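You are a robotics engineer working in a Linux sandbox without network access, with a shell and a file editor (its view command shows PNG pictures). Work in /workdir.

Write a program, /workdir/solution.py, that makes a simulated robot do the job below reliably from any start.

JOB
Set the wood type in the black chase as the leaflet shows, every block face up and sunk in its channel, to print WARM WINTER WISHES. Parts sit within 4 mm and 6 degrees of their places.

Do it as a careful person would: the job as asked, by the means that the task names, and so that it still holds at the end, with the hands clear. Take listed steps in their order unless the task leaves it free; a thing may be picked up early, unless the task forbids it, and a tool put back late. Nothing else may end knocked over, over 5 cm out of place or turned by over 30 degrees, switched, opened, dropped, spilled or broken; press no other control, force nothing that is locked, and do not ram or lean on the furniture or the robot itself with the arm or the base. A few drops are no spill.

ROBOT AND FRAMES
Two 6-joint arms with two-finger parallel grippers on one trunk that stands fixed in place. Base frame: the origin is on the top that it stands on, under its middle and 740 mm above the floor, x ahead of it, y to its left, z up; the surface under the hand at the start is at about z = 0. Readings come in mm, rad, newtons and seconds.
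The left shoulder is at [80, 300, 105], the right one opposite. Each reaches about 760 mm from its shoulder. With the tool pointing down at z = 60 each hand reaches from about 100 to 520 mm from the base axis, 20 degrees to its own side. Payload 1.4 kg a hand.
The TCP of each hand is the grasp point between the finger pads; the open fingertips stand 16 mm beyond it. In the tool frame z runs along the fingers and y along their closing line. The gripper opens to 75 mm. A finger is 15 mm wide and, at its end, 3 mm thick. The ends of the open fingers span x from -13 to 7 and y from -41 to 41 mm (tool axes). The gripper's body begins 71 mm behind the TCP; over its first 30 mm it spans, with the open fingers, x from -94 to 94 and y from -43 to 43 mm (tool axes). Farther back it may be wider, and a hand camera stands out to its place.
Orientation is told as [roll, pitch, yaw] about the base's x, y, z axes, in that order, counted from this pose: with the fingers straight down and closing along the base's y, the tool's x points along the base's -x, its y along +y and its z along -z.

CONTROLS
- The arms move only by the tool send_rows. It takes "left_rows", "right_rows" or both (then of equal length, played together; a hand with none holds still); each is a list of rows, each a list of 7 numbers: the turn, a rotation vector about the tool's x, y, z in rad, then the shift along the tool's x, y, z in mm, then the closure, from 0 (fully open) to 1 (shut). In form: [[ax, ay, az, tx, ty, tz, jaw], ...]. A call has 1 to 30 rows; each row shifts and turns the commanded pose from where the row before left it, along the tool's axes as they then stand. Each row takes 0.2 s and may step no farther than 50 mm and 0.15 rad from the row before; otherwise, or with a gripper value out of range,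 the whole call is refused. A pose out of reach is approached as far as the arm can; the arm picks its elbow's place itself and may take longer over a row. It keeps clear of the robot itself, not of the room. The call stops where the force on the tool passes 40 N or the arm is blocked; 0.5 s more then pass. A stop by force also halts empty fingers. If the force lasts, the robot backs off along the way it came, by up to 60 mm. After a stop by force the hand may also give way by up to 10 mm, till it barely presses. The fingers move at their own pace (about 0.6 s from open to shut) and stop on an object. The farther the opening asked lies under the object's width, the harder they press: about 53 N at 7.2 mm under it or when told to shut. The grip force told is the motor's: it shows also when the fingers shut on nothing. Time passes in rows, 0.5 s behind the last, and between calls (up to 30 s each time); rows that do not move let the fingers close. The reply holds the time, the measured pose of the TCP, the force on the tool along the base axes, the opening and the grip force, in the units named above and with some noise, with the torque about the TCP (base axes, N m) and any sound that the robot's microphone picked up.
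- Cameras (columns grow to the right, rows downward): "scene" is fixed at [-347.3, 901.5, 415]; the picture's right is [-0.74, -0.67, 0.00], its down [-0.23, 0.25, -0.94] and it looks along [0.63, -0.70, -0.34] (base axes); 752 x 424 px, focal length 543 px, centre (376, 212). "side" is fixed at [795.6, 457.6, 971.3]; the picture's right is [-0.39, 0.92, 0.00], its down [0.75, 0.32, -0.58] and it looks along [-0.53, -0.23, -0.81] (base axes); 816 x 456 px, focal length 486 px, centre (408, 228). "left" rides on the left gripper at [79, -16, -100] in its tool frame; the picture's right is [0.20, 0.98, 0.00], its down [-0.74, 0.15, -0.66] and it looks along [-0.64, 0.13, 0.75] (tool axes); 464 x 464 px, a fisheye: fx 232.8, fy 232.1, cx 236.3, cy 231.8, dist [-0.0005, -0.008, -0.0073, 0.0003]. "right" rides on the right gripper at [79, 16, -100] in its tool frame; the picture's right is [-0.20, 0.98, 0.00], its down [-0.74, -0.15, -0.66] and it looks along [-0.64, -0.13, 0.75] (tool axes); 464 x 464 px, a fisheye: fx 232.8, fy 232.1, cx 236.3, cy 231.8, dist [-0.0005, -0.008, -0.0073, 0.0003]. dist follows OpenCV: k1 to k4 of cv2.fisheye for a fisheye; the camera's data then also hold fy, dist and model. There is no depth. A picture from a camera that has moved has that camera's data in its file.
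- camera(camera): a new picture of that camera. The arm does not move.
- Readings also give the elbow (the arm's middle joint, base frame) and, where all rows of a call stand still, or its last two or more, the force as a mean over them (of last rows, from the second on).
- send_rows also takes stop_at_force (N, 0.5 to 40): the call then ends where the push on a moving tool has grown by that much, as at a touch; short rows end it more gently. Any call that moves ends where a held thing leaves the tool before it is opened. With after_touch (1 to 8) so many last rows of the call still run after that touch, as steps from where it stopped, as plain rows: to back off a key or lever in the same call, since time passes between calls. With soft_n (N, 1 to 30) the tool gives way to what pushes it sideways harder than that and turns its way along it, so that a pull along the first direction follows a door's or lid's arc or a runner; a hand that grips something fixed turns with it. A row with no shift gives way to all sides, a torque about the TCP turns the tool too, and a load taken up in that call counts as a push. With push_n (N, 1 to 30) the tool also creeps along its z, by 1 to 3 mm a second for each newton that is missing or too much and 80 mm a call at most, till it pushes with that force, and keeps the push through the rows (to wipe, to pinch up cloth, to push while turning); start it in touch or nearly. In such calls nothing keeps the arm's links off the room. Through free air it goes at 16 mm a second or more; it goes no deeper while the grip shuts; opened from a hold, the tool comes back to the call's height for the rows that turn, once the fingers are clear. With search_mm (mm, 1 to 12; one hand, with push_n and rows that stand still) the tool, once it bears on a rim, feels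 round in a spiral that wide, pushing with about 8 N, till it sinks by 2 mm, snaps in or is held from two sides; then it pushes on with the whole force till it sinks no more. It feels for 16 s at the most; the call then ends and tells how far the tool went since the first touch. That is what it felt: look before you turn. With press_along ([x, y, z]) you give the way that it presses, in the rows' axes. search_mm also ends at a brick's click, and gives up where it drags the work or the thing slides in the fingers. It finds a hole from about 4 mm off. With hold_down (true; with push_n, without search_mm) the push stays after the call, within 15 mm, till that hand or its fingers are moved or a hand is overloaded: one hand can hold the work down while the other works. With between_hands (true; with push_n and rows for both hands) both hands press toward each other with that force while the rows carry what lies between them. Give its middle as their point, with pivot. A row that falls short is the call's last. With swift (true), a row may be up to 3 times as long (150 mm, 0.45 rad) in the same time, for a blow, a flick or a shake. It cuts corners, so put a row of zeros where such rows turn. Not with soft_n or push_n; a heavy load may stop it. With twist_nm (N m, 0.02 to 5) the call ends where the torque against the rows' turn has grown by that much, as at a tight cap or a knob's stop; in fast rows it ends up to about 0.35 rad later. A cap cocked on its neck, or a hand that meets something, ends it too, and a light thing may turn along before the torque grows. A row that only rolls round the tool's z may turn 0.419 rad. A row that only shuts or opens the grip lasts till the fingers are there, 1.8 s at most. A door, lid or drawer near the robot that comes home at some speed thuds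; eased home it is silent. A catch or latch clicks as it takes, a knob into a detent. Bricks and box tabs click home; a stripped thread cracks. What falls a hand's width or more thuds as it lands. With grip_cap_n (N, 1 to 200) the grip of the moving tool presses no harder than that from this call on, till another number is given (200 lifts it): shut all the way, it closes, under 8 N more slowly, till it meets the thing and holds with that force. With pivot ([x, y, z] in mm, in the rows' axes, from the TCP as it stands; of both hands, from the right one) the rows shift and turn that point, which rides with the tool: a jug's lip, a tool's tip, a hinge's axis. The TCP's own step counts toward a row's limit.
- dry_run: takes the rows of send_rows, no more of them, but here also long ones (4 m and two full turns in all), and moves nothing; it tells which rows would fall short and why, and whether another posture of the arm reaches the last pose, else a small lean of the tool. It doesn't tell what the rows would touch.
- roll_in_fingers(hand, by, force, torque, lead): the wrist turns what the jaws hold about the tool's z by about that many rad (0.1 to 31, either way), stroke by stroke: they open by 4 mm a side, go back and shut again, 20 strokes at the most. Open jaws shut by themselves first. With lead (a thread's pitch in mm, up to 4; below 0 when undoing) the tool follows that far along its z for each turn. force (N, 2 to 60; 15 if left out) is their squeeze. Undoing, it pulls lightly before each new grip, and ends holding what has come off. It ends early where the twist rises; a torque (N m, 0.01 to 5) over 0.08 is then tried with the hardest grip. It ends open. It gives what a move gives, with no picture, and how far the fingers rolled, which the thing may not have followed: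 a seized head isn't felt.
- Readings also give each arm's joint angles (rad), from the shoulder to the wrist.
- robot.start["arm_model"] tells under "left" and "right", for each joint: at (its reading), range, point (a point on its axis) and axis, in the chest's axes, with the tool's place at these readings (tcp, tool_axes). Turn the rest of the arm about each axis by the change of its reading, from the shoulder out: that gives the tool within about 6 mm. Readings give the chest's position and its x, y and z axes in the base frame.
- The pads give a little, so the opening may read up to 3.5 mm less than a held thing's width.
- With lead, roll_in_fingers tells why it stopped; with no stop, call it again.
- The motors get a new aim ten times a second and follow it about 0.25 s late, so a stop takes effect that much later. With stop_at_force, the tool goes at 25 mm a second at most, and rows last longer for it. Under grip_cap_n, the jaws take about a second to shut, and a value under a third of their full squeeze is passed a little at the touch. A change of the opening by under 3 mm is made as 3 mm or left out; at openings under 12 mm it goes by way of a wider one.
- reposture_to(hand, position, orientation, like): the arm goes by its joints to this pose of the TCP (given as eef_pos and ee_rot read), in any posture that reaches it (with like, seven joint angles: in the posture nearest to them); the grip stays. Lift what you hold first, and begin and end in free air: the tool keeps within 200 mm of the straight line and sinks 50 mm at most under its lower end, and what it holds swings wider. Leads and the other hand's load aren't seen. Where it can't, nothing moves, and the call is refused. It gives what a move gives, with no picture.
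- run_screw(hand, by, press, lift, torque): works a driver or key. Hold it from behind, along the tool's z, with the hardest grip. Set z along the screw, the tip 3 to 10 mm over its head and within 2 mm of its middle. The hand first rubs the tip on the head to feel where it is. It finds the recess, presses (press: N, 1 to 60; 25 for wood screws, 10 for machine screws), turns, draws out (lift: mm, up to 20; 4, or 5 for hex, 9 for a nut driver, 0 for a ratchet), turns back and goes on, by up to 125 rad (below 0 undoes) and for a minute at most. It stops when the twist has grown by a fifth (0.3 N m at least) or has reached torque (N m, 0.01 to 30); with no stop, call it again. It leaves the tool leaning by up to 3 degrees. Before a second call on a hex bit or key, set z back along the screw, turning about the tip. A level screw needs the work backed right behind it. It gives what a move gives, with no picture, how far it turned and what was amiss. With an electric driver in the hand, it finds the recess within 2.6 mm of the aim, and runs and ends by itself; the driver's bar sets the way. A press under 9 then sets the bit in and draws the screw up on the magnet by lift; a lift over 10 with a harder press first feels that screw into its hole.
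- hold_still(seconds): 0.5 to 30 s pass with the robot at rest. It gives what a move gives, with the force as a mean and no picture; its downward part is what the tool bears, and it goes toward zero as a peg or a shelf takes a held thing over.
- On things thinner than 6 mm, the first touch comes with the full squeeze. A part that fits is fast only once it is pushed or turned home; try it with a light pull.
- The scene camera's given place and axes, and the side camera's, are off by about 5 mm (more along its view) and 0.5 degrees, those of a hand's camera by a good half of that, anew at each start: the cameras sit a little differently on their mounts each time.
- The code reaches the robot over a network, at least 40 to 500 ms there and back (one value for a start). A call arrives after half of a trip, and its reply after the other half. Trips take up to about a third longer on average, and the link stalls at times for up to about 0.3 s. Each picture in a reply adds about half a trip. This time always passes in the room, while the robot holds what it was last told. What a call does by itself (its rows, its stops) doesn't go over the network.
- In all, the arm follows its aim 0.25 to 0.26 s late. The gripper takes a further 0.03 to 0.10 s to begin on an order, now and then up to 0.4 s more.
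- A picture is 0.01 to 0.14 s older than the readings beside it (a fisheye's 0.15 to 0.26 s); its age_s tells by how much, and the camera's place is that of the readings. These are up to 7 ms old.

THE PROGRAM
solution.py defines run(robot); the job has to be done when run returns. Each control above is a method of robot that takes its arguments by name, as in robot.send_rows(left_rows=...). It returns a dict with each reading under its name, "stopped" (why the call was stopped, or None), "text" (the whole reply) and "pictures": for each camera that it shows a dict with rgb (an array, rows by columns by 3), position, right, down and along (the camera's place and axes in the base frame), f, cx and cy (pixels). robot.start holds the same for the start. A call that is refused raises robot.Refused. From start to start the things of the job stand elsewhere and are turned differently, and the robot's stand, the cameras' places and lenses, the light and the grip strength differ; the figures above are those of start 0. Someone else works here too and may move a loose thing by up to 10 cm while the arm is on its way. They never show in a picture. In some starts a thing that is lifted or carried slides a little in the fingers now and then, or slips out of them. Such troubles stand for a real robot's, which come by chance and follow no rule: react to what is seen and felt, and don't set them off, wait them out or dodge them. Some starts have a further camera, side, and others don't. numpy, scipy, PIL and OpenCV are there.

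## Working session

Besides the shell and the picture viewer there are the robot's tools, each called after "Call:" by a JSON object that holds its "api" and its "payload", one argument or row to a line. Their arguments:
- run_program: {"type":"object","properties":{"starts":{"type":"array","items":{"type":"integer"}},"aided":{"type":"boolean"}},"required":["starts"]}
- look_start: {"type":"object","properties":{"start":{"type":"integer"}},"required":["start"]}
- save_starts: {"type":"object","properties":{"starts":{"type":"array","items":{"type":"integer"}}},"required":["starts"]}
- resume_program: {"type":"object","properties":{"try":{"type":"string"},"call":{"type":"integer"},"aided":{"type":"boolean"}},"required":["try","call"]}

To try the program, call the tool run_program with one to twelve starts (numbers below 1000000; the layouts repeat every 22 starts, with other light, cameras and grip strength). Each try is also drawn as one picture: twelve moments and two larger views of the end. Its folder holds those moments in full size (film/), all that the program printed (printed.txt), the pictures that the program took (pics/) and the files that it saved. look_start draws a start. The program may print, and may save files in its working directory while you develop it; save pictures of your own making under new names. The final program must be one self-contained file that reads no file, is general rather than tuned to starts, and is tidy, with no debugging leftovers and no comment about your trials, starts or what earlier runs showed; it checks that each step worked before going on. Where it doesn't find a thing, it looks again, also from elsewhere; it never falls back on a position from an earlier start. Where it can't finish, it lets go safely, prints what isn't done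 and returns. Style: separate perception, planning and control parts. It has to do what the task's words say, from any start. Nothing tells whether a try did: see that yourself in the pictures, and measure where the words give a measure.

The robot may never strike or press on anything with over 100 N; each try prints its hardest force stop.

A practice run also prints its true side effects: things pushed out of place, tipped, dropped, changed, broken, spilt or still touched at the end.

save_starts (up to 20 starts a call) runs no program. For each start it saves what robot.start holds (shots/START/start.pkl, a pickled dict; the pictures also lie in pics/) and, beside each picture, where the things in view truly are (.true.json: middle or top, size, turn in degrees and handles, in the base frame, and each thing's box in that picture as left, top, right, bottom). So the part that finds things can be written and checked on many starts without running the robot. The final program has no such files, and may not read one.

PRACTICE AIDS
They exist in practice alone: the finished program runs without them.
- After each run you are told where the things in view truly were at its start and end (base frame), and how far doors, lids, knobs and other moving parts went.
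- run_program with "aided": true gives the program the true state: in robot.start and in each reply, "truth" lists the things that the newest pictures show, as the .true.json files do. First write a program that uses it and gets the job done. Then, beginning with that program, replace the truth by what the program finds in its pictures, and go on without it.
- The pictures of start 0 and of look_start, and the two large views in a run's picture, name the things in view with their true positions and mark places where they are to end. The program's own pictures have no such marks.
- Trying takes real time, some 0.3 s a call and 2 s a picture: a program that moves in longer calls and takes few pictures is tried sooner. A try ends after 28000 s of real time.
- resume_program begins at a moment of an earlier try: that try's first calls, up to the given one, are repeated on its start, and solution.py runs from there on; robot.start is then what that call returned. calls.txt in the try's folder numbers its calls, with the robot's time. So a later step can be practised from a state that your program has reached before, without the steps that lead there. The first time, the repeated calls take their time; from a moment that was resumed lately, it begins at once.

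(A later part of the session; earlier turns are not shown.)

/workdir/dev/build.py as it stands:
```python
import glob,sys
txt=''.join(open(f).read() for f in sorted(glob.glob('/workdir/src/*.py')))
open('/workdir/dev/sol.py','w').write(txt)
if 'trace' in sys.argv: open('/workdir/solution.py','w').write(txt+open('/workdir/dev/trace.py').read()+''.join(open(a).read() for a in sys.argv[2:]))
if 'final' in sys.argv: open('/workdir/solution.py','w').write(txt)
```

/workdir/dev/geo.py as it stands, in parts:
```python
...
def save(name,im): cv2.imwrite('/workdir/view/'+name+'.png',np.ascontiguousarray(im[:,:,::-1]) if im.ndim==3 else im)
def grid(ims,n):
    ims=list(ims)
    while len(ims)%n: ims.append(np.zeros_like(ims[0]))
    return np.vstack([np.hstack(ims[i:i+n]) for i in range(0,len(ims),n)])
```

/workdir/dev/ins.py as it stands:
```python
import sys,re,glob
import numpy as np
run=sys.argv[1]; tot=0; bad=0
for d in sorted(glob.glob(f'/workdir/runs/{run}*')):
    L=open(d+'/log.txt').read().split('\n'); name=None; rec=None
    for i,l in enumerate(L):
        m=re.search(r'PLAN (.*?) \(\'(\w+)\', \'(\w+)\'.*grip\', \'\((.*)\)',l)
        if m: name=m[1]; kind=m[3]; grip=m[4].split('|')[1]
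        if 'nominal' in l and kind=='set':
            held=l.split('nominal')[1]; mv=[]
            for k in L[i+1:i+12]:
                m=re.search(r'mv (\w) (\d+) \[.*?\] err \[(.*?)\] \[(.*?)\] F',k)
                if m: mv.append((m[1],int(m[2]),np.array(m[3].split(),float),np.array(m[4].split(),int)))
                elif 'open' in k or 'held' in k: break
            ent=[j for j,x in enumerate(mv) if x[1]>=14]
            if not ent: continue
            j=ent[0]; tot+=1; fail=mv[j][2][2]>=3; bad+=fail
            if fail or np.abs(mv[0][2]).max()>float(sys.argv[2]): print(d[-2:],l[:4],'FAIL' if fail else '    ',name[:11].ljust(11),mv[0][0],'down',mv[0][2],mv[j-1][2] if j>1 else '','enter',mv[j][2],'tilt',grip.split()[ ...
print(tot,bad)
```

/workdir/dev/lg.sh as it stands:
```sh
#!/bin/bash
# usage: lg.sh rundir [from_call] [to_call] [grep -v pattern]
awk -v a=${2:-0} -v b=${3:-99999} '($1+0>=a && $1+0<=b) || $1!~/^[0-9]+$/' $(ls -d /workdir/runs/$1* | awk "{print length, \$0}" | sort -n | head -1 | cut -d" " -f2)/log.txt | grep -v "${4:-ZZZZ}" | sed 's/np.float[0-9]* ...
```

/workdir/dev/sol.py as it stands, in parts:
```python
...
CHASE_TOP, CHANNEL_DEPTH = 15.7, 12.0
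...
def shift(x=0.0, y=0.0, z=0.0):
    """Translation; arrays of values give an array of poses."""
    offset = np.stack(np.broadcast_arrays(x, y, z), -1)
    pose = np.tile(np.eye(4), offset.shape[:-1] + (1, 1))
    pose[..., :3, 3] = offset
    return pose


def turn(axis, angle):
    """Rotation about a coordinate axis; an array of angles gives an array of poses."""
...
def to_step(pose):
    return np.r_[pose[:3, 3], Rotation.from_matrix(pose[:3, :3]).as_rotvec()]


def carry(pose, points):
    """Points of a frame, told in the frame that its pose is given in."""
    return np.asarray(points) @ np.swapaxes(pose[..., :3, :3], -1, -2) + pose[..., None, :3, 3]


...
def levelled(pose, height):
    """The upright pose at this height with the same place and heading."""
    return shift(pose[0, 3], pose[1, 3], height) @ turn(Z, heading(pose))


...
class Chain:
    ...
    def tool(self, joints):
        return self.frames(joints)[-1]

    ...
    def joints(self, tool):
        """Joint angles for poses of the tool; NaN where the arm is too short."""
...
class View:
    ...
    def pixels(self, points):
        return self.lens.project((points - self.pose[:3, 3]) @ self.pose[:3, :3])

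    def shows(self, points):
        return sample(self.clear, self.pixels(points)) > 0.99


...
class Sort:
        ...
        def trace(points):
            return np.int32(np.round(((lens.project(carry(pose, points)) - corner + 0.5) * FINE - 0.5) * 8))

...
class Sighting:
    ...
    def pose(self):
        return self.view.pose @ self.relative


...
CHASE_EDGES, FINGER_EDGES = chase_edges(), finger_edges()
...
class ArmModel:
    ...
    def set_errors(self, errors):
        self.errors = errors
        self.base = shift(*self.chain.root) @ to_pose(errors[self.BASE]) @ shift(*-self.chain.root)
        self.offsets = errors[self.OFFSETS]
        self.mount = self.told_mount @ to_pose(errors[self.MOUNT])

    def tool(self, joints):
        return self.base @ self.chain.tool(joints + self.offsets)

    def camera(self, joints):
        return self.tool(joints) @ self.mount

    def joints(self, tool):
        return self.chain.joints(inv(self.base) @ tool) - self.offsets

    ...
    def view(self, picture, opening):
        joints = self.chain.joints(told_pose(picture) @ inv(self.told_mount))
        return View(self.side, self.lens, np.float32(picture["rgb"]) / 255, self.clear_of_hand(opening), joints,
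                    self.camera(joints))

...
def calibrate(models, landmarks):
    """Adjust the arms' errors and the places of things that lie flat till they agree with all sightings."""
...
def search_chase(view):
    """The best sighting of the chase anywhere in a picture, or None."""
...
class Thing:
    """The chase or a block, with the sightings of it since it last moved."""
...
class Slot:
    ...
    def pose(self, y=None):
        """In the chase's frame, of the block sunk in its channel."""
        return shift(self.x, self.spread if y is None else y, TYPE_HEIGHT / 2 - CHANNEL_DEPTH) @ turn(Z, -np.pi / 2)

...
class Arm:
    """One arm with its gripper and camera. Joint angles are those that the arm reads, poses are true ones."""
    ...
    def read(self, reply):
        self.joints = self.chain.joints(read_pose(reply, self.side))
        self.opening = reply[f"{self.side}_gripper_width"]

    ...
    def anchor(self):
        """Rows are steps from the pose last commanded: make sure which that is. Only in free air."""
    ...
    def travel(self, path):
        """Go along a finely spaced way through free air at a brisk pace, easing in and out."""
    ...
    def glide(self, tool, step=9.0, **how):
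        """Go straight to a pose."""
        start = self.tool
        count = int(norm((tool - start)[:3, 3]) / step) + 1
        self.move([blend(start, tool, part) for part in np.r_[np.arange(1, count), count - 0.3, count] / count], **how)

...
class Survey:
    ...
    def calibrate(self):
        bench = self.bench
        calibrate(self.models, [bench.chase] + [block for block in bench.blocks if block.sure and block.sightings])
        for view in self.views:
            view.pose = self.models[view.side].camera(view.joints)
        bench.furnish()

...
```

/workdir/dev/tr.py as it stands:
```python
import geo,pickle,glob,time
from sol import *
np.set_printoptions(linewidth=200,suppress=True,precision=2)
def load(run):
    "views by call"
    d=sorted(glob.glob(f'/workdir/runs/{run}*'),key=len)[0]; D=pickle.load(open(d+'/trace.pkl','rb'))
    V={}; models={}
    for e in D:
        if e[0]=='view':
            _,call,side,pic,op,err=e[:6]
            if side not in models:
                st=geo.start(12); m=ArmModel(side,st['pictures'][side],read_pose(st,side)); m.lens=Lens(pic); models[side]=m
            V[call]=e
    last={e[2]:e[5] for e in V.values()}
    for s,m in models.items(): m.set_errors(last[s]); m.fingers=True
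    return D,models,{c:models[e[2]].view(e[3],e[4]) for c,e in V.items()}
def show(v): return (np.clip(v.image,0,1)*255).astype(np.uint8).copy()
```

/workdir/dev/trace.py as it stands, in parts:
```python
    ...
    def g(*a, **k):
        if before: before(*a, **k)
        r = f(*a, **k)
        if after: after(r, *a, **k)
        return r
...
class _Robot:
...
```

```bash
cd /workdir/dev; for r in 46 49 50 53 55 62; do echo "== $r"; grep -h "FILL\|DROPPED\|SETBACK\|LOSE\|END\|SEARCH\|STOP" /workdir/runs/018_start$r/log.txt | cut -c1-120 | sed 's/<run_path>.//' | head -14; done; python3 ins.py 018 5
```

```text
== 46
  52   97.4 FILL 0
  66  130.6 DROPPED = True [ 393.72 -156.13   25.  ]
  93  167.8 STOP stopped in row 5 (right hand): the held thing left the tool; the commanded pose is now the measured one
  93  167.8 SETBACK Setback: the right arm stopped short: stopped in row 5 (right hand): the held thing left 
  95  169.9 LOSE = (444.6 -313.5 52.9 | 0.5 -0.1 -88.3)
 101  177.9 LOSE M (329.3 283.1 11.5 | 0.0 0.0 -73.9)
 115  196.3 DROPPED S False [ 155.93 -228.06   12.  ]
 139  233.0 DROPPED A True [287.12 -15.97  25.  ]
 171  275.9 DROPPED W False [345.89 114.26  12.  ]
 197  314.9 DROPPED I True [396.37 -28.59  25.  ]
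 221  353.4 DROPPED E False [  82.24 -116.75   12.  ]
 247  399.7 DROPPED E True [ 275.31 -138.74   25.  ]
 271  438.7 DROPPED T False [ 143.3  -160.27   12.  ]
 286  466.6 END cpu 44 pics 57
== 49
  78  133.4 FILL 2
  82  147.4 LOSE = (449.6 445.4 11.5 | 0.0 0.0 74.0)
 152  243.9 DROPPED S True [370.24  55.7   25.  ]
 178  280.7 DROPPED E False [387.36 310.08  12.  ]
 203  320.1 DROPPED A True [266.59 163.54  25.  ]
 229  355.8 DROPPED W False [ 252.11 -364.77   12.  ]
 255  398.8 DROPPED R True [379.26 185.9   25.  ]
 279  431.0 DROPPED I False [320.41 435.98  12.  ]
 303  468.0 DROPPED H True [272.97  62.12  25.  ]
 328  504.4 DROPPED M False [ 97.03 487.86  12.  ]
 344  537.9 END cpu 55 pics 70
== 50
 212  391.1 FILL 13
 261  466.7 SEARCH AGAIN
 305  586.2 LOSE I (233.2 44.7 11.5 | 0.0 0.0 -153.0)
 435  825.5 SEARCH AGAIN
 568 1120.2 SEARCH AGAIN
 738 1486.5 SEARCH AGAIN
 809 1659.4 LOSE H (331.4 387.7 11.5 | 0.0 0.0 -100.8)
 955 1939.5 SEARCH AGAIN
1116 2283.7 SEARCH AGAIN
1324 2703.1 END cpu 853 pics 405
== 53
  69  133.9 FILL 2
 131  227.2 DROPPED S True [ 380.91 -240.09   25.  ]
 156  265.4 DROPPED E False [  80.31 -168.6    12.  ]
 182  302.4 DROPPED R True [ 281.77 -105.76   25.  ]
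 208  337.4 DROPPED N False [ 295.03 -554.08   12.  ]
 234  376.8 DROPPED W True [ 400.03 -145.9    25.  ]
 260  413.0 DROPPED E False [355.17 187.88  12.  ]
 274  445.6 SETBACK Blocked: no free way leads there
 290  466.6 DROPPED T True [ 289.33 -256.01   25.  ]
 318  507.2 DROPPED W False [434.53 209.24  12.  ]
 332  534.8 END cpu 77 pics 66
== 55
  87  208.7 FILL 5
 226  458.4 DROPPED * True [ 395.48 -123.2    25.  ]
 251  507.3 DROPPED N False [ 273.25 -531.92   12.  ]
 275  549.5 DROPPED H True [275.   -20.27  25.  ]
 301  593.6 DROPPED E False [148.84  95.99  12.  ]
 325  637.6 DROPPED W True [376.79  -9.51  25.  ]
 354  688.5 DROPPED W False [ 86.97 -92.96  12.  ]
 380  741.3 DROPPED T True [ 271.18 -154.75   25.  ]
 407  795.7 SETBACK Setback: the fingers did not get down beside the block
 423  824.0 DROPPED S False [211.36 210.54  12.  ]
 438  856.8 END cpu 93 pics 82
== 62
  26   42.5 LOSE S (363.3 -214.4 11.5 | 0.0 0.0 146.4)
  29   50.5 LOSE * (117.7 -21.5 11.5 | 0.0 0.0 -39.7)
  32   56.6 LOSE I (209.7 -217.7 11.5 | 0.0 0.0 -69.0)
  35   61.5 LOSE E (249.1 -128.6 11.5 | 0.0 0.0 -55.1)
  35   61.5 LOSE I (221.0 -207.0 11.5 | 0.0 0.0 -68.1)
  41   71.0 LOSE S (357.3 -205.9 11.5 | 0.0 0.0 145.5)
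  44   76.0 LOSE S (372.3 -225.6 11.5 | 0.0 0.0 145.6)
  74  139.2 FILL 11
 105  196.1 LOSE = (429.0 -317.5 11.5 | 0.0 0.0 -15.3)
 105  196.1 LOSE = (428.8 -317.6 11.5 | 0.0 0.0 -15.3)
 186  320.1 LOSE * (118.5 -0.8 11.5 | 0.0 0.0 -46.0)
 407  641.8 DROPPED R True [423.92  64.55  25.  ]
 433  682.8 DROPPED T False [ 189.86 -131.48   12.  ]
 465  735.6 DROPPED W True [306.42 158.88  25.  ]
50  248      far border  l down [-0.8 -1.4 -6.2] [-1.1 -2.  -2.3] enter [-0.4  2.1 -0.6] tilt 0.0  (-0.7 0.2 0.8 | -0.0 -0.3 0.1)
53   81      far border  r down [-1.  -1.  -6.3] [-0.5 -0.9 -0.9] enter [ 0.2  0.9 -0.3] tilt 0.0  (-1.6 0.4 1.1 | -0.0 0.1 -0.1)
62   89      far border  l down [-1.   0.3 -6.5] [-0.7  2.3 -0.5] enter [ 0.5  3.8 -1. ] tilt 0.0  (0.0 0.2 0.9 | -0.0 0.4 -0.3)
10 0
```

```bash
cd /workdir/dev; W=210 ./lg.sh 018_start50 0 262 "  mv\|open\|anchor\|sight\|study" | grep -v "search_chase" | tail -38 | cut -c1-190; W=210 ./lg.sh 018_start50 0 215 | grep "search_chase" | cut -c1-100
```

```text
 47 96.8 calib (330.4 219.1 15.7 | 0.0 0.0 1.5) [([ 6, 3, -2, 1, -16, 15, 15, 22, -5, 64, -44, -115, 2, 0, -2, -1, -1, -3]), ([ -6, -3, -4, 0, -9, 9, 9, -4, 1, -25, -28, 19, 1, 0, 0, 0, -1, 
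 50 102.5 calib (329.5 217.2 15.7 | 0.0 0.0 1.0) [([ 6, 4, -1, 1, -16, 10, 10, 22, -5, 64, -44, -115, 2, 0, -2, -1, -1, -3]), ([ -6, -4, -3, -1, -6, 13, 13, -4, 2, -31, -36, 31, 2, 0, -1, 2,
 53 107.1 calib (329.4 217.4 15.7 | 0.0 0.0 1.0) [([ 6, 4, -1, 1, -16, 10, 10, 22, -5, 64, -44, -115, 2, 0, -2, -1, -1, -3]), ([ -6, -4, -2, -1, -7, 13, 13, -2, 5, -35, -34, 32, 2, 0, -1, 2,
 57 116.5 calib (330.4 219.1 15.7 | 0.0 0.0 1.2) [([ 7, 5, -1, 1, -16, 12, 12, 22, -5, 64, -44, -115, 2, 0, -2, -1, -1, -3]), ([ -7, -5, 1, -4, -1, 12, 12, 2, 3, -44, -37, 26, 2, 0, -2, 3, 1
 57 116.5 fingers ((0.01), ([ 0.95, -0.26, -0.83, 0. , 0. , -0. ]))
 57 116.5 calib (329.4 218.6 15.7 | 0.0 0.0 0.8) [([ 6, 6, -1, 1, -16, 9, 9, 22, -4, 64, -44, -115, 2, 0, -2, -1, -1, -3]), ([ -6, -6, 1, -6, -6, 15, 15, 1, 2, -40, -36, 39, 1, 0, -1, 3, 1, 
 212 391.1 calib (329.0 219.3 15.7 | 0.0 0.0 1.1) [([ 6, 6, -4, 3, -16, 11, 11, 19, -4, 66, -48, -113, 3, 1, -4, -5, -2, -4]), ([ -6, -6, 2, -5, -15, 12, 12, 8, 2, -43, -25, 35, 1, 0, -1, 2,
 212 391.1 block E True (296.6 460.6 11.5 | 0.0 0.0 -12.8) 29 [0.08 0.07 0.08 0.07 0.07 0.07 0.08 0.09 0.07 0.09 0.07 0.08 0.09 0.09 0.07 0.08 0.1 0.09 0.07 0.08 0.08 0.07 0.08 0.1 0.07 0.07
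 212 391.1 block R True (143.1 290.5 11.5 | 0.0 0.0 121.2) 6 [0.08 0.09 0.08 0.07 0.06 0.08]
 212 391.1 block W True (265.9 372.8 11.5 | 0.0 0.0 -176.6) 21 [0.08 0.08 0.08 0.08 0.08 0.07 0.09 0.08 0.08 0.08 0.09 0.08 0.08 0.08 0.08 0.07 0.08 0.09 0.08 0.08 0.08]
 212 391.1 block H True (331.8 387.2 11.5 | 0.0 0.0 79.1) 24 [0.06 0.07 0.07 0.07 0.07 0.08 0.07 0.08 0.08 0.1 0.08 0.08 0.07 0.07 0.07 0.07 0.09 0.09 0.09 0.08 0.08 0.08 0.08 0.08]
 212 391.1 block E True (358.8 67.8 11.5 | 0.0 0.0 -6.4) 7 [0.09 0.08 0.07 0.14 0.09 0.11 0.07]
 212 391.1 block R True (427.3 441.4 11.5 | 0.0 0.0 13.0) 1 [0.14]
 212 391.1 block N True (111.9 108.2 11.5 | 0.0 0.0 -36.7) 3 [0.09 0.09 0.09]
 212 391.1 block W True (205.8 471.8 11.5 | 0.0 0.0 -13.6) 20 [0.08 0.07 0.08 0.09 0.1 0.06 0.09 0.08 0.1 0.1 0.09 0.09 0.07 0.06 0.08 0.08 0.08 0.08 0.07 0.08]
 212 391.1 block R True (293.0 520.5 11.5 | 0.0 0.0 -102.4) 29 [0.06 0.07 0.07 0.08 0.09 0.07 0.07 0.08 0.08 0.08 0.08 0.09 0.09 0.09 0.09 0.09 0.09 0.11 0.07 0.08 0.1 0.09 0.09 0.1 0.09 0.1
 212 391.1 block I True (317.9 590.0 11.5 | 0.0 0.0 119.3) 24 [0.07 0.08 0.07 0.09 0.08 0.07 0.07 0.07 0.08 0.08 0.08 0.08 0.07 0.06 0.08 0.07 0.08 0.08 0.06 0.06 0.08 0.09 0.09 0.08]
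 212 391.1 block S True (577.4 507.6 11.5 | 0.0 0.0 -38.2) 9 [0.08 0.08 0.07 0.08 0.07 0.08 0.08 0.08 0.07]
 212 391.1 block = True (414.2 -181.9 11.5 | 0.0 0.0 -65.7) 3 [0.07 0.08 0.09]
 212 391.1 block A True (101.9 16.0 11.5 | 0.0 0.0 175.6) 3 [0.09 0.07 0.07]
 212 391.1 block * True (165.4 -91.9 11.5 | 0.0 0.0 135.4) 3 [0.08 0.07 0.09]
 212 391.1 block * True (325.5 -179.8 11.5 | 0.0 0.0 24.4) 3 [0.06 0.08 0.11]
 212 391.1 block I True (233.2 44.7 11.5 | 0.0 0.0 -153.0) 1 [0.1]
 212 391.1 block I True (390.9 -27.5 11.5 | 0.0 0.0 130.1) 3 [0.06 0.07 0.07]
 212 391.1 block W True (232.8 -160.5 11.5 | 0.0 0.0 116.8) 4 [0.09 0.07 0.08 0.09]
 212 391.1 block S True (293.7 -62.2 11.5 | 0.0 0.0 22.1) 3 [0.09 0.08 0.11]
 212 391.1 block M True (45.1 511.6 11.5 | 0.0 0.0 143.1) 4 [0.08 0.08 0.08 0.08]
 212 391.1 block T True (243.5 47.5 11.5 | 0.0 0.0 118.2) 1 [0.09]
 212 391.1 FILL 13
 212 391.1 PLAN far border ('right', 'regrip', (4.6), '(414.2 -181.9 11.5 | 0.0 0.0 -65.7)', '->', '(199.6 -19.9 11.5 | 0.0 0.0 -60.0)', 'grip', '(-1.0 0.0 15.0 | 180.0 0.0 -0.0)')
 226 415.2 held = True (0.2 0.3 0.1 | -0.0 0.0 0.0) nominal (-0.1 0.3 1.2 | -0.0 0.0 0.0)
 232 425.2 PLAN far border ('left', 'set', (0.0), '(198.8 -19.2 11.5 | 0.0 0.0 -59.8)', '->', '(431.5 221.2 15.2 | 0.0 0.0 -88.9)', 'grip', '(1.0 0.0 15.0 | 180.0 0.0 180.0)')
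 248 448.1 held = True (-1.2 0.2 -0.2 | -0.0 -0.3 0.1) nominal (-0.7 0.2 0.8 | -0.0 -0.3 0.1)
 248 448.1 chase ((0.02), (0.72), '(0.8 1.3 -0.7 | -0.2 -0.0 0.0)')
 261 466.7 chase ((0.0), (0.67), '(-0.5 -0.2 -0.2 | -0.4 0.1 0.1)')
 261 466.7 SET far border (-1.0 0.0 0.0 | 0.0 0.0 -0.0)
 261 466.7 PLAN near border None
 261 466.7 SEARCH AGAIN
 5 4.6 search_chase ((0.0), (0.9), '(354.5 212.7 10.4 | 0.3 -4.5 -7.1)')
 10 12.4 search_chase ((0.0), (0.95), '(319.1 218.9 14.9 | 0.1 0.6 -6.6)')
 13 17.3 search_chase ((0.0), (0.96), '(322.6 207.8 16.2 | 1.1 -0.6 -2.7)')
 16 24.6 search_chase ((0.0), (0.98), '(323.4 209.6 15.8 | 0.7 0.3 -0.7)')
 20 34.4 search_chase ((0.0), (0.87), '(321.2 208.9 15.0 | -0.4 0.4 -1.0)')
 47 96.8 search_chase ((0.02), (0.89), '(333.9 214.5 9.5 | -1.1 2.2 2.1)')
 50 102.5 search_chase ((0.02), (0.95), '(333.8 212.8 15.7 | -0.3 0.0 1.1)')
 53 107.1 search_chase ((0.0), (0.91), '(330.5 218.5 16.3 | 0.2 -0.2 0.9)')
 57 116.5 search_chase ((0.02), (0.89), '(329.0 217.7 11.7 | -0.3 0.1 1.2)')
```

```bash
cd /workdir/dev; cat u4.py; W=150 ./lg.sh 018_start50 0 215 | grep "study" | awk '{print $1,$4,$6}' | uniq -f1 | head -20; W=170 ./lg.sh 018_start62 0 76 | grep "study\|calib\|fingers\|search_ch" | cut -c1-150 | head -40
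```

```text
from tr import *
import sys
ims=[]
def crops(run,P,n,lo=0,R=55):
    D,M,V=load(run); c=[]
    for k,v in V.items():
        if k<lo: continue
        d=np.array(P)-v.pose[:3,3]
        if v.shows(np.array([P],float))[0] and norm(d[:2])<-d[2]*1.1: c.append((norm(d),k,np.arctan2(d[1],d[0])))
    c.sort(); got=[]
    for d,k,a in c:
        if all(abs((a-b+np.pi)%(2*np.pi)-np.pi)>0.7 for b in got) and len(got)<n:
            got.append(a); v=V[k]; p=v.pixels(np.array(P,float)); r=int(R*233/d)
            im=cv2.getRectSubPix(show(v),(2*r,2*r),tuple(map(float,p))); im=cv2.resize(im,(300,300),interpolation=cv2.INTER_CUBIC)
            cv2.putText(im,str(k),(3,14),0,.5,(255,255,0),1); ims.append(im)
    while len(ims)%n: ims.append(np.zeros((300,300,3),np.uint8))
crops('017_start29',(390,168,25),4,172); crops('017_start24',(391,-65,25),4,275); crops('017_start36',(412,466,10),4,90,110)
geo.save('a',geo.grid(ims,4))
20 ERWHE ==**WWARMIINTSS
20 ERWHERR?N ==**WWAMIITSS
23 ERWHERNR?WRIIW? ==**WAMTSS
26 ERWHERNWRIIS ==**WAMTS
29 ERWHERNWRIIS=A**IIW =MTS
32 ERWHERNWRIIS=A**IIWS =MT
42 ERWHERNWRIS=A**IIWSM =T
71 ERWHERNWRIS=A**IIWSMI? =T
74 ERWHERNWRIS=A**IIWSM =T
83 ERWHERNWRIS=A**IIWSMI? =T
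86 ERWHERNWRIS=A**IIWSM =T
93 ERWHERNWRIS=A**IIWSMI?I?I? =T
96 ERWHERNWRIS=A**IIWSMI? =T
99 ERWHERNWRIS=A**IIWSM =T
105 ERWHERNWRIS=A**IIWSMT =
108 ERWHERNWRIS=A**IIWSMTI? =
111 ERWHERNWRIS=A**IIWSMT =
139 ERWHERNWRIS=A**IIWSMTI?I?I? =
142 ERWHERNWRIS=A**IIWSMTI?R?I?I? =
145 ERWHERNWRIS=A**IIWSMTI? =
 5 4.4 search_chase ((0.02), (0.46), '(373.5 124.9 26.0 | 2.1 2.7 1.6)')
 5 4.4 calib (386.5 117.2 15.7 | 0.0 0.0 1.5) [([0, 0, 0, 0, 0, 0, 0, 0, 0, 0, 0, 0, 0, 0, 0, 0, 0, 0]), ([ 0, 0, -1, -5, -4, 0, 0, -1, -2, -21, -44, 
 10 12.1 search_chase ((0.0), (0.81), '(343.5 116.0 14.1 | -0.5 -0.7 1.4)')
 10 12.1 calib (348.8 115.6 15.7 | 0.0 0.0 8.0) [([0, 0, 0, 0, 0, 0, 0, 0, 0, 0, 0, 0, 0, 0, 0, 0, 0, 0]), ([ 0, 0, 3, 10, 35, 0, 0, -12, 4, -24, -25,
 13 17.6 search_chase ((0.0), (0.79), '(332.0 110.3 12.7 | 0.4 0.2 7.8)')
 13 17.6 calib (339.0 116.5 15.7 | 0.0 0.0 7.3) [([0, 0, 0, 0, 0, 0, 0, 0, 0, 0, 0, 0, 0, 0, 0, 0, 0, 0]), ([ 0, 0, 0, 13, 33, 0, 0, -8, -7, -10, -32,
 17 25.8 search_chase ((0.01), (0.78), '(331.7 114.3 11.6 | -0.4 -0.1 7.4)')
 17 25.8 calib (337.6 117.0 15.7 | 0.0 0.0 7.5) [([0, 0, 0, 0, 0, 0, 0, 0, 0, 0, 0, 0, 0, 0, 0, 0, 0, 0]), ([ 0, 0, 1, 11, 37, 0, 0, -4, -16, -12, -32
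 20 29.1 search_chase ((0.02), (0.56), '(298.7 100.2 14.9 | -0.3 -0.3 7.5)')
 20 29.1 calib (336.8 117.5 15.7 | 0.0 0.0 8.2) [([0, 0, 0, 0, 0, 0, 0, 0, 0, 0, 0, 0, 0, 0, 0, 0, 0, 0]), ([ 0, 0, 2, 10, 42, 0, 0, -4, -15, -16, -30
 20 29.1 fingers ((0.0), ([-2.04, 0.57, 2.68, -0. , 0. , -0. ]))
 20 29.1 calib (338.6 115.7 15.7 | 0.0 0.0 5.2) [([0, 0, 0, 0, 0, 0, 0, 0, 0, 0, 0, 0, 0, 0, 0, 0, 0, 0]), ([ 0, 0, -6, 20, 12, 0, 0, -6, -2, -1, -29,
 20 29.1 study missing ==**WWWARRMIINTEESSH doubt 1752
 20 29.1 study * missing ==*WWWARRMIINTEESSH doubt 1727
 20 29.1 study ** missing ==WWWARRMIINTEESSH doubt 1682
 20 29.1 study **=R? missing =WWWARRMIINTEESSH doubt 1604
 23 37.4 study **=R?=TE?NAIS missing WWWRRMIEESH doubt 1359
 26 42.5 study **=R?=TE?NAIS missing WWWRRMIEESH doubt 1287
 29 50.5 study *=R?=TE?NAISH*EW missing WWRRMIES doubt 1152
 32 56.6 study *=R?=TNASH*EW*EI missing WWRRMIS doubt 1094
 35 61.5 study *=R?=TNASH*EW*E?I missing WWRRMIES doubt 1075
 38 66.3 study *=R?=TNASH*EW*E?I=H?R? missing WWRRMIES doubt 1021
 41 71.0 study *=R?=TNAH*EW*E?I=S missing WWRRMIES doubt 989
 44 76.0 study *=R?=TNAH*EW*I=E?S missing WWRRMIES doubt 949
 49 87.3 search_chase ((0.0), (0.94), '(327.2 134.9 2.4 | 2.4 5.0 3.6)')
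 49 87.3 calib (346.5 116.0 15.7 | 0.0 0.0 -0.3) [([ -2, 0, -2, -3, -11, -8, -8, -11, -7, -65, -6, 49, 0, 0, -1, -1, -1, 0]), ([ 2, -1, 0, -2, -4, -1,
 52 92.9 search_chase ((0.0), (0.81), '(350.8 119.9 14.7 | 0.2 -0.3 -0.3)')
 52 92.9 calib (350.2 114.1 15.7 | 0.0 0.0 -0.7) [([ -4, 1, 1, -2, -1, -10, -10, -6, -10, -73, -4, 54, 1, 1, 1, -4, 0, 0]), ([ 4, -1, 0, -2, -3, -4, -
 56 101.7 search_chase ((0.0), (0.97), '(348.6 116.9 15.7 | -0.3 0.3 -0.5)')
 56 101.7 calib (348.5 114.8 15.7 | 0.0 0.0 -0.3) [([ -4, 1, 1, 0, 1, -14, -14, -6, -7, -80, 3, 42, 2, 1, -1, -3, 0, -1]), ([ 4, -2, 0, -2, -3, -1, -1
 59 105.2 search_chase ((0.0), (0.94), '(351.0 117.0 14.3 | 0.2 0.1 -0.1)')
 59 105.2 calib (350.6 114.1 15.7 | 0.0 0.0 -0.7) [([ -4, 1, 1, 2, 3, -11, -11, -3, -7, -86, -5, 56, 2, 2, -2, -3, 0, -1]), ([ 4, -1, 0, -2, -3, -4, -
 59 105.2 fingers ((0.0), ([ 1.67, 0.7 , 0.21, -0. , 0. , 0. ]))
 59 105.2 calib (351.0 113.5 15.7 | 0.0 0.0 -0.8) [([ -4, 1, 3, 2, -1, -10, -10, -1, -6, -85, -8, 54, 2, 1, 0, -4, -1, 1]), ([ 4, -1, 0, -2, -3, -4, -
 59 105.2 study *=R?=TNAH*EW*I=E?S missing WWRRMIES doubt 911
 59 105.2 study *=R?=TNAH*EW*I=E?S missing WWRRMIES doubt 909
 59 105.2 study *==TNAH*EW*I=E?SR missing WWRMIES doubt 872
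 59 105.2 study *==TNAH*EW*I=E?SR missing WWRMIES doubt 871
 62 115.1 study *==TNAH*EW*I=E?SRRSMWI missing WE doubt 656
 65 120.1 study *==TNAH*EW*I=E?SRRSMWIW missing E doubt 504
```

```bash
cd /workdir/dev; cat > v5.py <<'EOF'
from tr import *
D,M,V=load('018_start62'); ims=[]
v=V[5]; f=search_chase(v); im=show(v)
for p in v.pixels(carry(f.pose,CHASE_EDGES.points)): cv2.circle(im,tuple(np.int32(p)),1,(0,255,255),-1)
ims.append(im)
for k in list(V)[:9]:
    f=search_chase(V[k]); print(k,V[k].side,f and (to_step(f.pose)*[1,1,1,57,57,57],round(f.share,2),np.sqrt(np.diag(f.covariance))*[1,1,1,57,57,57]))
D,M,V=load('018_start50')
for k in (5,10,13,16,20,23):
    v=V[k]; P=np.array([427,441,20.]); 
    if v.shows(P[None])[0]:
        p=v.pixels(P); im=cv2.resize(cv2.getRectSubPix(show(v),(116,116),tuple(map(float,p))),(464,464),interpolation=cv2.INTER_CUBIC); cv2.putText(im,str(k),(3,14),0,.5,(255,255,0),1); ims.append(im)
geo.save('a',geo.grid(ims[:3],3))
EOF
python3 v5.py
```

```text
5 right (array([347.88, 112.39,  16.33,   0.07,   0.3 ,  -1.01]), np.float64(0.52), array([0.14, 0.47, 0.45, 0.14, 0.2 , 0.09]))
10 right (array([350.64, 112.53,  15.75,  -0.09,   0.02,  -1.03]), np.float64(0.83), array([0.05, 0.13, 0.11, 0.1 , 0.07, 0.05]))
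13 right (array([351.32, 111.99,  15.95,   0.53,   0.04,  -1.32]), np.float64(0.82), array([0.04, 0.14, 0.09, 0.12, 0.08, 0.03]))
17 right (array([351.28, 113.59,  15.36,  -0.02,  -0.04,  -1.02]), np.float64(0.79), array([0.05, 0.16, 0.15, 0.07, 0.1 , 0.05]))
20 right (array([351.61, 112.29,  16.04,  -0.05,  -0.  ,  -1.03]), np.float64(0.8), array([0.06, 0.11, 0.15, 0.13, 0.1 , 0.05]))
23 right None
26 right None
29 right None
32 right None
```

View /workdir/view/a.png

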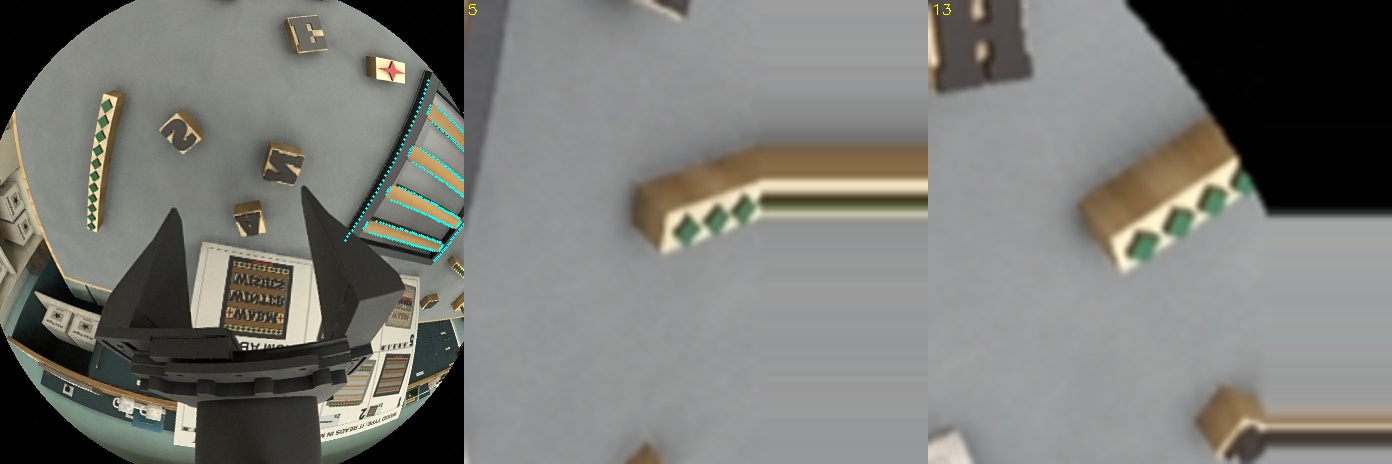

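```bash
cd /workdir/dev; cat > v6.py <<'EOF'
from tr import *
import os
E=[]
for d in sorted(glob.glob('/workdir/runs/01[78]_*')):
    if not os.path.exists(d+'/trace.pkl'): continue
    D=pickle.load(open(d+'/trace.pkl','rb')); last={e[2]:e[5] for e in D if e[0]=='view'}
    E+=list(last.values())
E=np.array(E)*np.r_[[1]*3,[1e3]*9,[1]*3,[1e3]*3]
np.set_printoptions(precision=0); print(np.sqrt((E**2).mean(0)),np.abs(E).max(0),E.mean(0),sep='\n')
EOF
python3 v6.py; grep -h "calib\|fingers" /workdir/runs/018_start62/log.txt | sed 's/array//g; s/  */ /g' | sed -n '6,8p;13,20p' | cut -c1-230
```

```text
[ 4.  3.  3.  5. 15.  8.  8. 12.  9. 49. 30. 49.  2.  2.  3.  3.  2.  4.]
[  6.   6.   7.  18.  28.  13.  13.  25.  20.  97.  52. 113.   4.   6.   6.   5.   4.  10.]
[ -0.  -0.   1.   1. -13.   0.   0.  10.   1.  -2. -12.   4.   1.  -1.   0.  -1.   1.   2.]
 20 29.1 fingers (np.float64(0.0), ([-2.04, 0.57, 2.68, -0. , 0. , -0. ]))
 20 29.1 calib (338.6 115.7 15.7 | 0.0 0.0 5.2) [([0, 0, 0, 0, 0, 0, 0, 0, 0, 0, 0, 0, 0, 0, 0, 0, 0, 0]), ([ 0, 0, -6, 20, 12, 0, 0, -6, -2, -1, -29, -68, -2, 1, 3, -2, 1, 0])]
 49 87.3 calib (346.5 116.0 15.7 | 0.0 0.0 -0.3) [([ -2, 0, -2, -3, -11, -8, -8, -11, -7, -65, -6, 49, 0, 0, -1, -1, -1, 0]), ([ 2, -1, 0, -2, -4, -1, -1, 1, -1, -15, -45, 29, -2, 1, 3, -3, 1, 0])]
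 59 105.2 calib (351.0 113.5 15.7 | 0.0 0.0 -0.8) [([ -4, 1, 3, 2, -1, -10, -10, -1, -6, -85, -8, 54, 2, 1, 0, -4, -1, 1]), ([ 4, -1, 0, -2, -3, -4, -4, 1, -1, -15, -46, 31, -2, 1, 3, -3, 1, 0])]
 74 139.2 calib (351.4 112.5 15.7 | 0.0 0.0 -1.2) [([ -4, 0, 5, -2, -6, -10, -10, 9, 5, -97, -9, 60, 2, 1, 0, -4, -2, 2]), ([ 4, 0, 0, -1, -4, -5, -5, -2, 1, -13, -48, 36, -2, 1, 3, -4, 1, 0])]
```

```bash
cd /workdir/dev; cat > v7.py <<'EOF'
from tr import *
import sys
D,M,V=load(sys.argv[1]); E={e[1]:e for e in D if e[0]=='view'}; S=np.r_[[1]*3,[1e3]*9,[1]*3,[1e3]*3]
fin={s:m.errors.copy() for s,m in M.items()}; Vf=dict(V)
for m in M.values(): m.set_errors(np.zeros(18)); m.fingers=None
ch=None
for k in list(E)[:5]:
    e=E[k]; v=M[e[2]].view(e[3],e[4]); f=search_chase(v); g=search_chase(Vf[k])
    print(k,'vs final',(to_step(inv(g.relative)@f.relative)*[1,1,1,57,57,57]).round(1),'q',v.joints)
    if ch is None: ch=Thing(levelled(f.pose,CHASE_TOP))
    ch.sightings.append(f); calibrate(M,[ch]); print('   ',to_step(ch.pose)[[0,1,5]]*[1,1,57],(M[e[2]].errors*S).round())
    print('   res',[(to_step(inv(M[e[2]].camera(x.view.joints)@x.relative)@ch.pose)*[1,1,1,57,57,57]).round(1).tolist() for x in ch.sightings][-3:])
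print((fin[e[2]]*S).round())
EOF
python3 v7.py 018_start62
```

```text
5 vs final [55.4 -0.3  0.2 -0.   0.1 -0. ] q [ 0.45  0.44  1.29  1.42  0.01 -0.01]
    [386.43 117.16   1.47] [ -0.   0.  -1.  -5.  -3.   0.   0.  -1.  -2. -21. -44.   0.   0.  -0.   0.  -0.  -0.  -0.]
   res [[0.1, 0.1, -0.2, -0.1, -0.2, -0.0]]
10 vs final [ 0.  0. -0. -0. -0. -0.] q [ 1.    0.82  0.62  1.29 -0.    0.  ]
    [348.81 115.72   7.92] [  -0.    0.    3.    9.   35.    0.    0.  -12.    4.  -24.  -25. -117.   -2.   -1.    3.    0.    1.   -0.]
   res [[-3.5, -1.4, -3.5, -2.3, -2.4, -0.3], [0.6, 0.1, 0.5, 0.3, 0.1, -0.0]]
13 vs final [ 0.  0. -0. -0. -0. -0.] q [0.8  0.49 1.36 0.91 0.   1.79]
    [339.02 116.5    7.31] [   0.   -0.   -0.   13.   33.    0.    0.   -8.   -7.  -10.  -32. -103.    6.   -3.   -0.    1.    8.   -1.]
   res [[-8.9, -5.0, -4.1, -2.2, -2.5, -0.5], [0.0, 0.9, 1.3, 0.3, 0.0, -0.2], [0.4, 0.1, -0.6, -0.3, 0.0, 0.1]]
17 vs final [ 0.  -0.   0.1 -0.   0.1  0. ] q [ 1.    0.28  1.47  1.01  0.   -1.19]
    [337.65 117.02   7.42] [  -0.    0.    1.   11.   38.    0.    0.   -3.  -16.  -12.  -32. -108.    3.   -4.   -2.   -0.    5.   -1.]
   res [[-3.2, 3.0, 1.4, 0.2, 0.1, -0.1], [0.6, -0.9, -1.1, -0.3, -0.0, 0.1], [2.0, 0.4, 1.4, 0.2, 0.1, -0.1]]
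20 vs final [-0. -0. -0.  0.  0.  0.] q [ 1.    0.79  0.68  1.28 -0.01 -1.8 ]
    [340.2  115.67   4.81] [  0.  -0.  -1.  12.  19.   0.   0.  -4. -10.  -7. -35. -60.   2.  -3.   1.  -1.   4.  -0.]
   res [[1.2, -0.8, -1.1, -0.5, -0.1, 0.1], [3.7, -1.0, 1.6, 0.1, 0.0, -0.1], [-7.7, 7.1, 0.4, 0.1, 0.1, -0.0]]
[  4.  -0.  -0.  -1.  -4.  -5.  -5.  -2.   1. -13. -48.  36.  -2.   1.   3.  -4.   1.   0.]
```

```bash
cd /workdir/dev; W=170 ./lg.sh 017_start28 586 625 "TEXT\|open\|anchor" | head -32; cat > v8.py <<'EOF'
from tr import *
D,M,V=load('017_start28'); ims=[]
P=np.array([577,507,20.])
for k,v in V.items():
    d=P-v.pose[:3,3]
    if k>585 and v.shows(P[None])[0] and norm(d[:2])<-d[2]*1.2 and len(ims)<4:
        p=v.pixels(P); im=cv2.resize(cv2.getRectSubPix(show(v),(200,200),tuple(map(float,p))),(340,340),interpolation=cv2.INTER_CUBIC); cv2.putText(im,str(k),(3,14),0,.5,(255,255,0),1); ims.append(im)
        print(k,[(t['centre'],t['tilt']) for t in [e for e in D if e[0]=='view' and e[1]==k][0][6] if t['centre'][0]>530])
geo.save('a',geo.grid(ims,4))
EOF
python3 v8.py
```

```text
 586 1077.5 mv l 36 [573. 508. 49.] err [-0.6 -2.4 -6.5] [ -3 21 -16 15 -1 3] F [-5.9, -3.8, -1.6] w 74.8 
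 587 1077.5 sight S ((0.106), (1.0), '(-0.5 4.3 2.9 | -0.8 1.3 -0.1)')
 587 1077.5 sight S ((0.105), (1.0), '(-0.1 -0.0 0.2 | -0.3 0.4 0.1)')
 589 1081.5 mv l 4 [588. 519. 58.] err [12.4 4.8 3. ] [ -4 16 -31 -42 -2 0] F [-12.7, -9.0, -3.3] w 74.8 
 592 1085.1 mv l 4 [581. 515. 37.] err [5.5 0.6 8.2] [ -3 12 -50 17 -5 2] F [12.0, 7.7, 3.8] w 51.7 
 593 1086.3 mv l 1 [574. 510. 27.] err [ 0.6 -3.4 1.9] [ -4 3 -11 13 -9 -1] F [5.0, 2.9, 0.6] w 51.7 T
 594 1087.5 mv l 1 [577. 513. 36.] err [ 3.1 -1.7 9.8] [ -3 -8 -17 9 -11 -3] F [-6.2, -4.5, -1.5] w 51.7 T
 594 1087.5 SETBACK <run_path>.Setback: the fingers did not get down beside the block
 595 1089.4 mv l 4 [576. 514. 53.] err [-0.9 1. -2.3] [ 0 16 -26 20 8 -3] F [-11.5, -7.7, -2.2] w 51.7 T
 597 1091.9 PLAN S of WISHES ('left', 'regrip', (5.7), '(579.3 511.2 14.4 | 0.0 0.0 -38.2)', '->', '(268.5 395.7 11.5 | 0.0 0.0 -15.0)', 'grip', '(-0.0 -4.4 16.6 | -180.0
 599 1097.5 mv l 6 [533. 579. 111.] err [ 0.8 -0.6 3.5] [ -2 5 -22 18 2 0] F [9.2, 4.7, 4.0] w 74.8 
 600 1097.5 sight S None
 600 1097.5 LOSE S (579.3 511.2 14.4 | 0.0 0.0 -38.2)
 600 1097.5 study THEWR=A**IW=WIERSNM missing S doubt 233
 600 1097.5 PLAN S of WISHES None
 600 1097.5 SEARCH AGAIN
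 602 1105.1 mv l 7 [530. 458. 151.] err [-1.9 -3. -2.2] [-5 0 3 10 2 -2] F [4.1, 1.7, 1.1] w 74.8 
 603 1105.1 study THEWR=A**IW=WIERSNM missing S doubt 188
 605 1115.5 mv l 4 [532. 462. 154.] err [0. 0.3 0.6] [ 1 -3 4 -5 -1 3] F [0.9, -0.9, -0.2] w 74.8 
 606 1115.5 study THEWR=A**IW=WIERSNM missing S doubt 183
 608 1124.2 mv l 26 [ 105. -161. 128.] err [ -0.9 -1.1 -12.3] [-1 32 -7 6 -4 0] F [0.0, 0.6, -1.5] w 74.8 
 609 1124.2 study THEWR=A**IW=WIERSNM missing S doubt 160
 611 1132.9 mv l 28 [531. 579. 150.] err [-1.4 -0.9 -3.3] [ -2 -15 38 -18 7 -5] F [-5.0, -4.6, -3.2] w 74.8 
 612 1132.9 study THEWR=A**IW=WIERSNM missing S doubt 157
 614 1143.4 mv l 6 [577. 480. 153.] err [-0.3 -1.7 0. ] [-3 0 -2 5 1 2] F [-2.7, -0.9, -1.6] w 74.8 
 615 1143.4 study THEWR=A**IW=WIERSNM missing S doubt 155
 617 1150.4 mv l 18 [501. 78. 152.] err [-1.7 -1. -0.9] [-3 -2 6 0 -1 1] F [-5.6, 2.6, -2.5] w 74.8 
 618 1150.4 study THEWR=A**IW=WIERSNM missing S doubt 112
 620 1157.1 mv l 19 [298. 589. 142.] err [-1. -1.9 -2.8] [ 2 -1 11 -5 -5 14] F [1.8, 1.8, 0.6] w 74.8 
 621 1157.1 study THEWR=A**IW=WIERSNM missing S doubt 111
 623 1164.9 mv l 26 [110. 533. 150.] err [-1.1 -1.2 -0.4] [-4 -5 8 -3 9 -9] F [1.5, 0.6, 0.1] w 74.8 
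 624 1164.9 study THEWR=A**IW=WIERSNM missing S doubt 109
587 []
600 []
603 []
606 []
```

View /workdir/view/a.png

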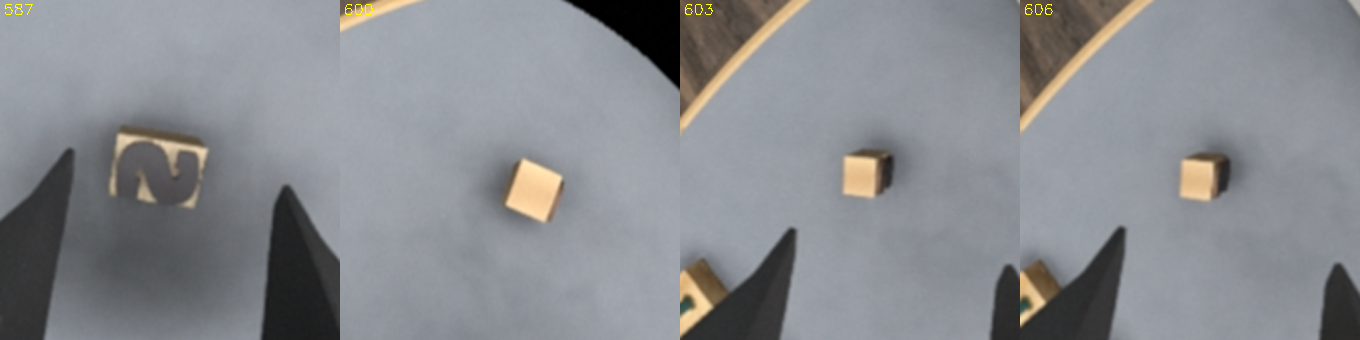

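```bash
cd /workdir/dev; cat > x4.py <<'EOF'


def run(robot):
    robot = _Robot(robot); arm = Arm(robot, "left"); arm.anchor(); ch = arm.chain
    def P(r, z, lean, roll=0.3): return shift(*ch.root[:2]) @ turn(Z, 0.3) @ shift(r, 0, z) @ turn(Y, np.pi - lean) @ turn(Z, roll)
    def series(tag, tool):
        q = ch.joints(tool); out = []
        for k in range(5):
            e = (ch.tool(arm.joints) - tool)[:3, 3]; out.append("%s %s" % (np.round([np.hypot(*ch.tool(arm.joints)[:2, 3] - ch.root[:2]) - np.hypot(*tool[:2, 3] - ch.root[:2]), e[2]], 1), ((arm.joints - q)[1:4] * 1e3).round().astype(int)))
            arm.read(robot.hold_still(seconds=0.5))
        print(tag, "el %.2f" % (q[2] - ch.BEND), "cmd", ((arm.command - q)[1:4] * 1e3).round().astype(int), *out[:3], out[-1], sep=" | ")
    for r, lean in ((400, 0), (330, 0.3), (450, 0), (470, 0), (520, 0.3), (545, 0.3), (560, 0.3), (570, 0.5)):
        try:
            for z, how in ((95, "t"), (60, "g"), (95, "g")):
                t = P(r, z, lean)
                if not np.isfinite(ch.joints(t)).all(): print(r, lean, "too far"); break
                arm.travel(np.linspace(arm.joints, ch.joints(t), 20)) if how == "t" else arm.glide(t)
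                series("%d %.1f %d %s" % (r, lean, z, how), t)
        except Setback as e: print(e)
EOF
python3 build.py trace x4.py
```

```text
(no output)
```

Call:
{"api": "run_program", "payload": {
  "starts": [47],
  "aided": true
}}

```text
start 47: the program ran to its end; ended at 61 s after 43 calls; force stops 0; side effects: none; picture: runs/019_start47/film.png
truly, at the start (base frame, mm): diamond border block middle [408.0, 126.0, 12.0], turned -4.0 degrees; diamond border block middle [520.0, -508.0, 12.0], turned 105.0 degrees; star block middle [67.0, -443.0, 12.0], turned 20.0 degrees; letter w block middle [272.0, -385.0, 12.0], turned 116.0 degrees; letter a block middle [164.0, -376.0, 12.0], turned 120.0 degrees; letter r block middle [157.0, -120.0, 12.0], turned -126.0 degrees; letter m block middle [219.0, 67.0, 12.0], turned 127.0 degrees; star block middle [332.0, -517.0, 12.0], turned -122.0 degrees; letter w block middle [186.0, 145.0, 12.0], turned 5.0 degrees; letter i block middle [351.0, -361.0, 12.0], turned 115.0 degrees; letter n block middle [143.0, -267.0, 12.0], turned 163.0 degrees; letter t block middle [303.0, -450.0, 12.0], turned -125.0 degrees; letter e block middle [195.0, 219.0, 12.0], turned -81.0 degrees; letter r block middle [223.0, -15.0, 12.0], turned -70.0 degrees; letter w block middle [461.0, 29.0, 12.0], turned -175.0 degrees; letter i block middle [85.0, -70.0, 12.0], turned 170.0 degrees
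truly, at the end (base frame, mm): diamond border block middle [408.0, 126.0, 12.0], turned -4.0 degrees; diamond border block middle [520.0, -508.0, 12.0], turned 105.0 degrees; star block middle [67.0, -443.0, 12.0], turned 20.0 degrees; letter w block middle [272.0, -385.0, 12.0], turned 116.0 degrees; letter a block middle [164.0, -376.0, 12.0], turned 120.0 degrees; letter r block middle [157.0, -120.0, 12.0], turned -126.0 degrees; letter m block middle [219.0, 67.0, 12.0], turned 127.0 degrees; star block middle [332.0, -517.0, 12.0], turned -122.0 degrees; letter w block middle [186.0, 145.0, 12.0], turned 5.0 degrees; letter i block middle [351.0, -361.0, 12.0], turned 115.0 degrees; letter n block middle [143.0, -267.0, 12.0], turned 163.0 degrees; letter t block middle [303.0, -450.0, 12.0], turned -125.0 degrees; letter e block middle [195.0, 219.0, 12.0], turned -81.0 degrees; letter r block middle [223.0, -15.0, 12.0], turned -70.0 degrees; letter w block middle [461.0, 29.0, 12.0], turned -175.0 degrees; letter i block middle [85.0, -70.0, 12.0], turned 170.0 degrees
400 0.0 95 t | el 0.74 | cmd | [13 -8  9] | [-1.2  1. ] [-2  0  6] | [-1.2  1. ] [-2  0  5] | [-1.2  1. ] [-2  0  5] | [-1.  1.] [-2 -1  5]
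400 0.0 60 g | el 0.90 | cmd | [-11   8 -12] | [-0.6 -2. ] [4 1 0] | [-0.7 -2. ] [4 2 0] | [-0.8 -2. ] [ 4  3 -1] | [-0.8 -2. ] [ 3  3 -1]
400 0.0 95 g | el 0.74 | cmd | [14 -8  4] | [ 0.1 -0.4] [ -6  11 -10] | [ 0.  -0.4] [-6 11 -9] | [ 0.  -0.5] [ -6  12 -10] | [-0.1 -0.5] [ -7  12 -10]
330 0.3 95 t | el 1.58 | cmd | [-12   6 -11] | [0.2 0.2] [-1  0 -1] | [0.2 0.2] [-1  0 -1] | [0.1 0.1] [-1  1 -2] | [0.1 0.1] [ 1 -1  1]
330 0.3 60 g | el 1.69 | cmd | [ 15   6 -10] | [ 0.9 -0. ] [ 2 -2 -2] | [ 0.8 -0.1] [ 1 -1 -3] | [ 0.7 -0.2] [ 1  0 -3] | [ 0.6 -0.5] [ 3 -1 -2]
330 0.3 95 g | el 1.58 | cmd | [-10 -14  10] | [-0.7 -0.9] [3 0 3] | [-0.6 -0.7] [1 1 2] | [-0.5 -0.5] [2 0 2] | [-0.2  0. ] [ 3 -3  4]
450 0 too far
470 0 too far
520 0.3 too far
545 0.3 too far
560 0.3 too far
570 0.5 too far
```

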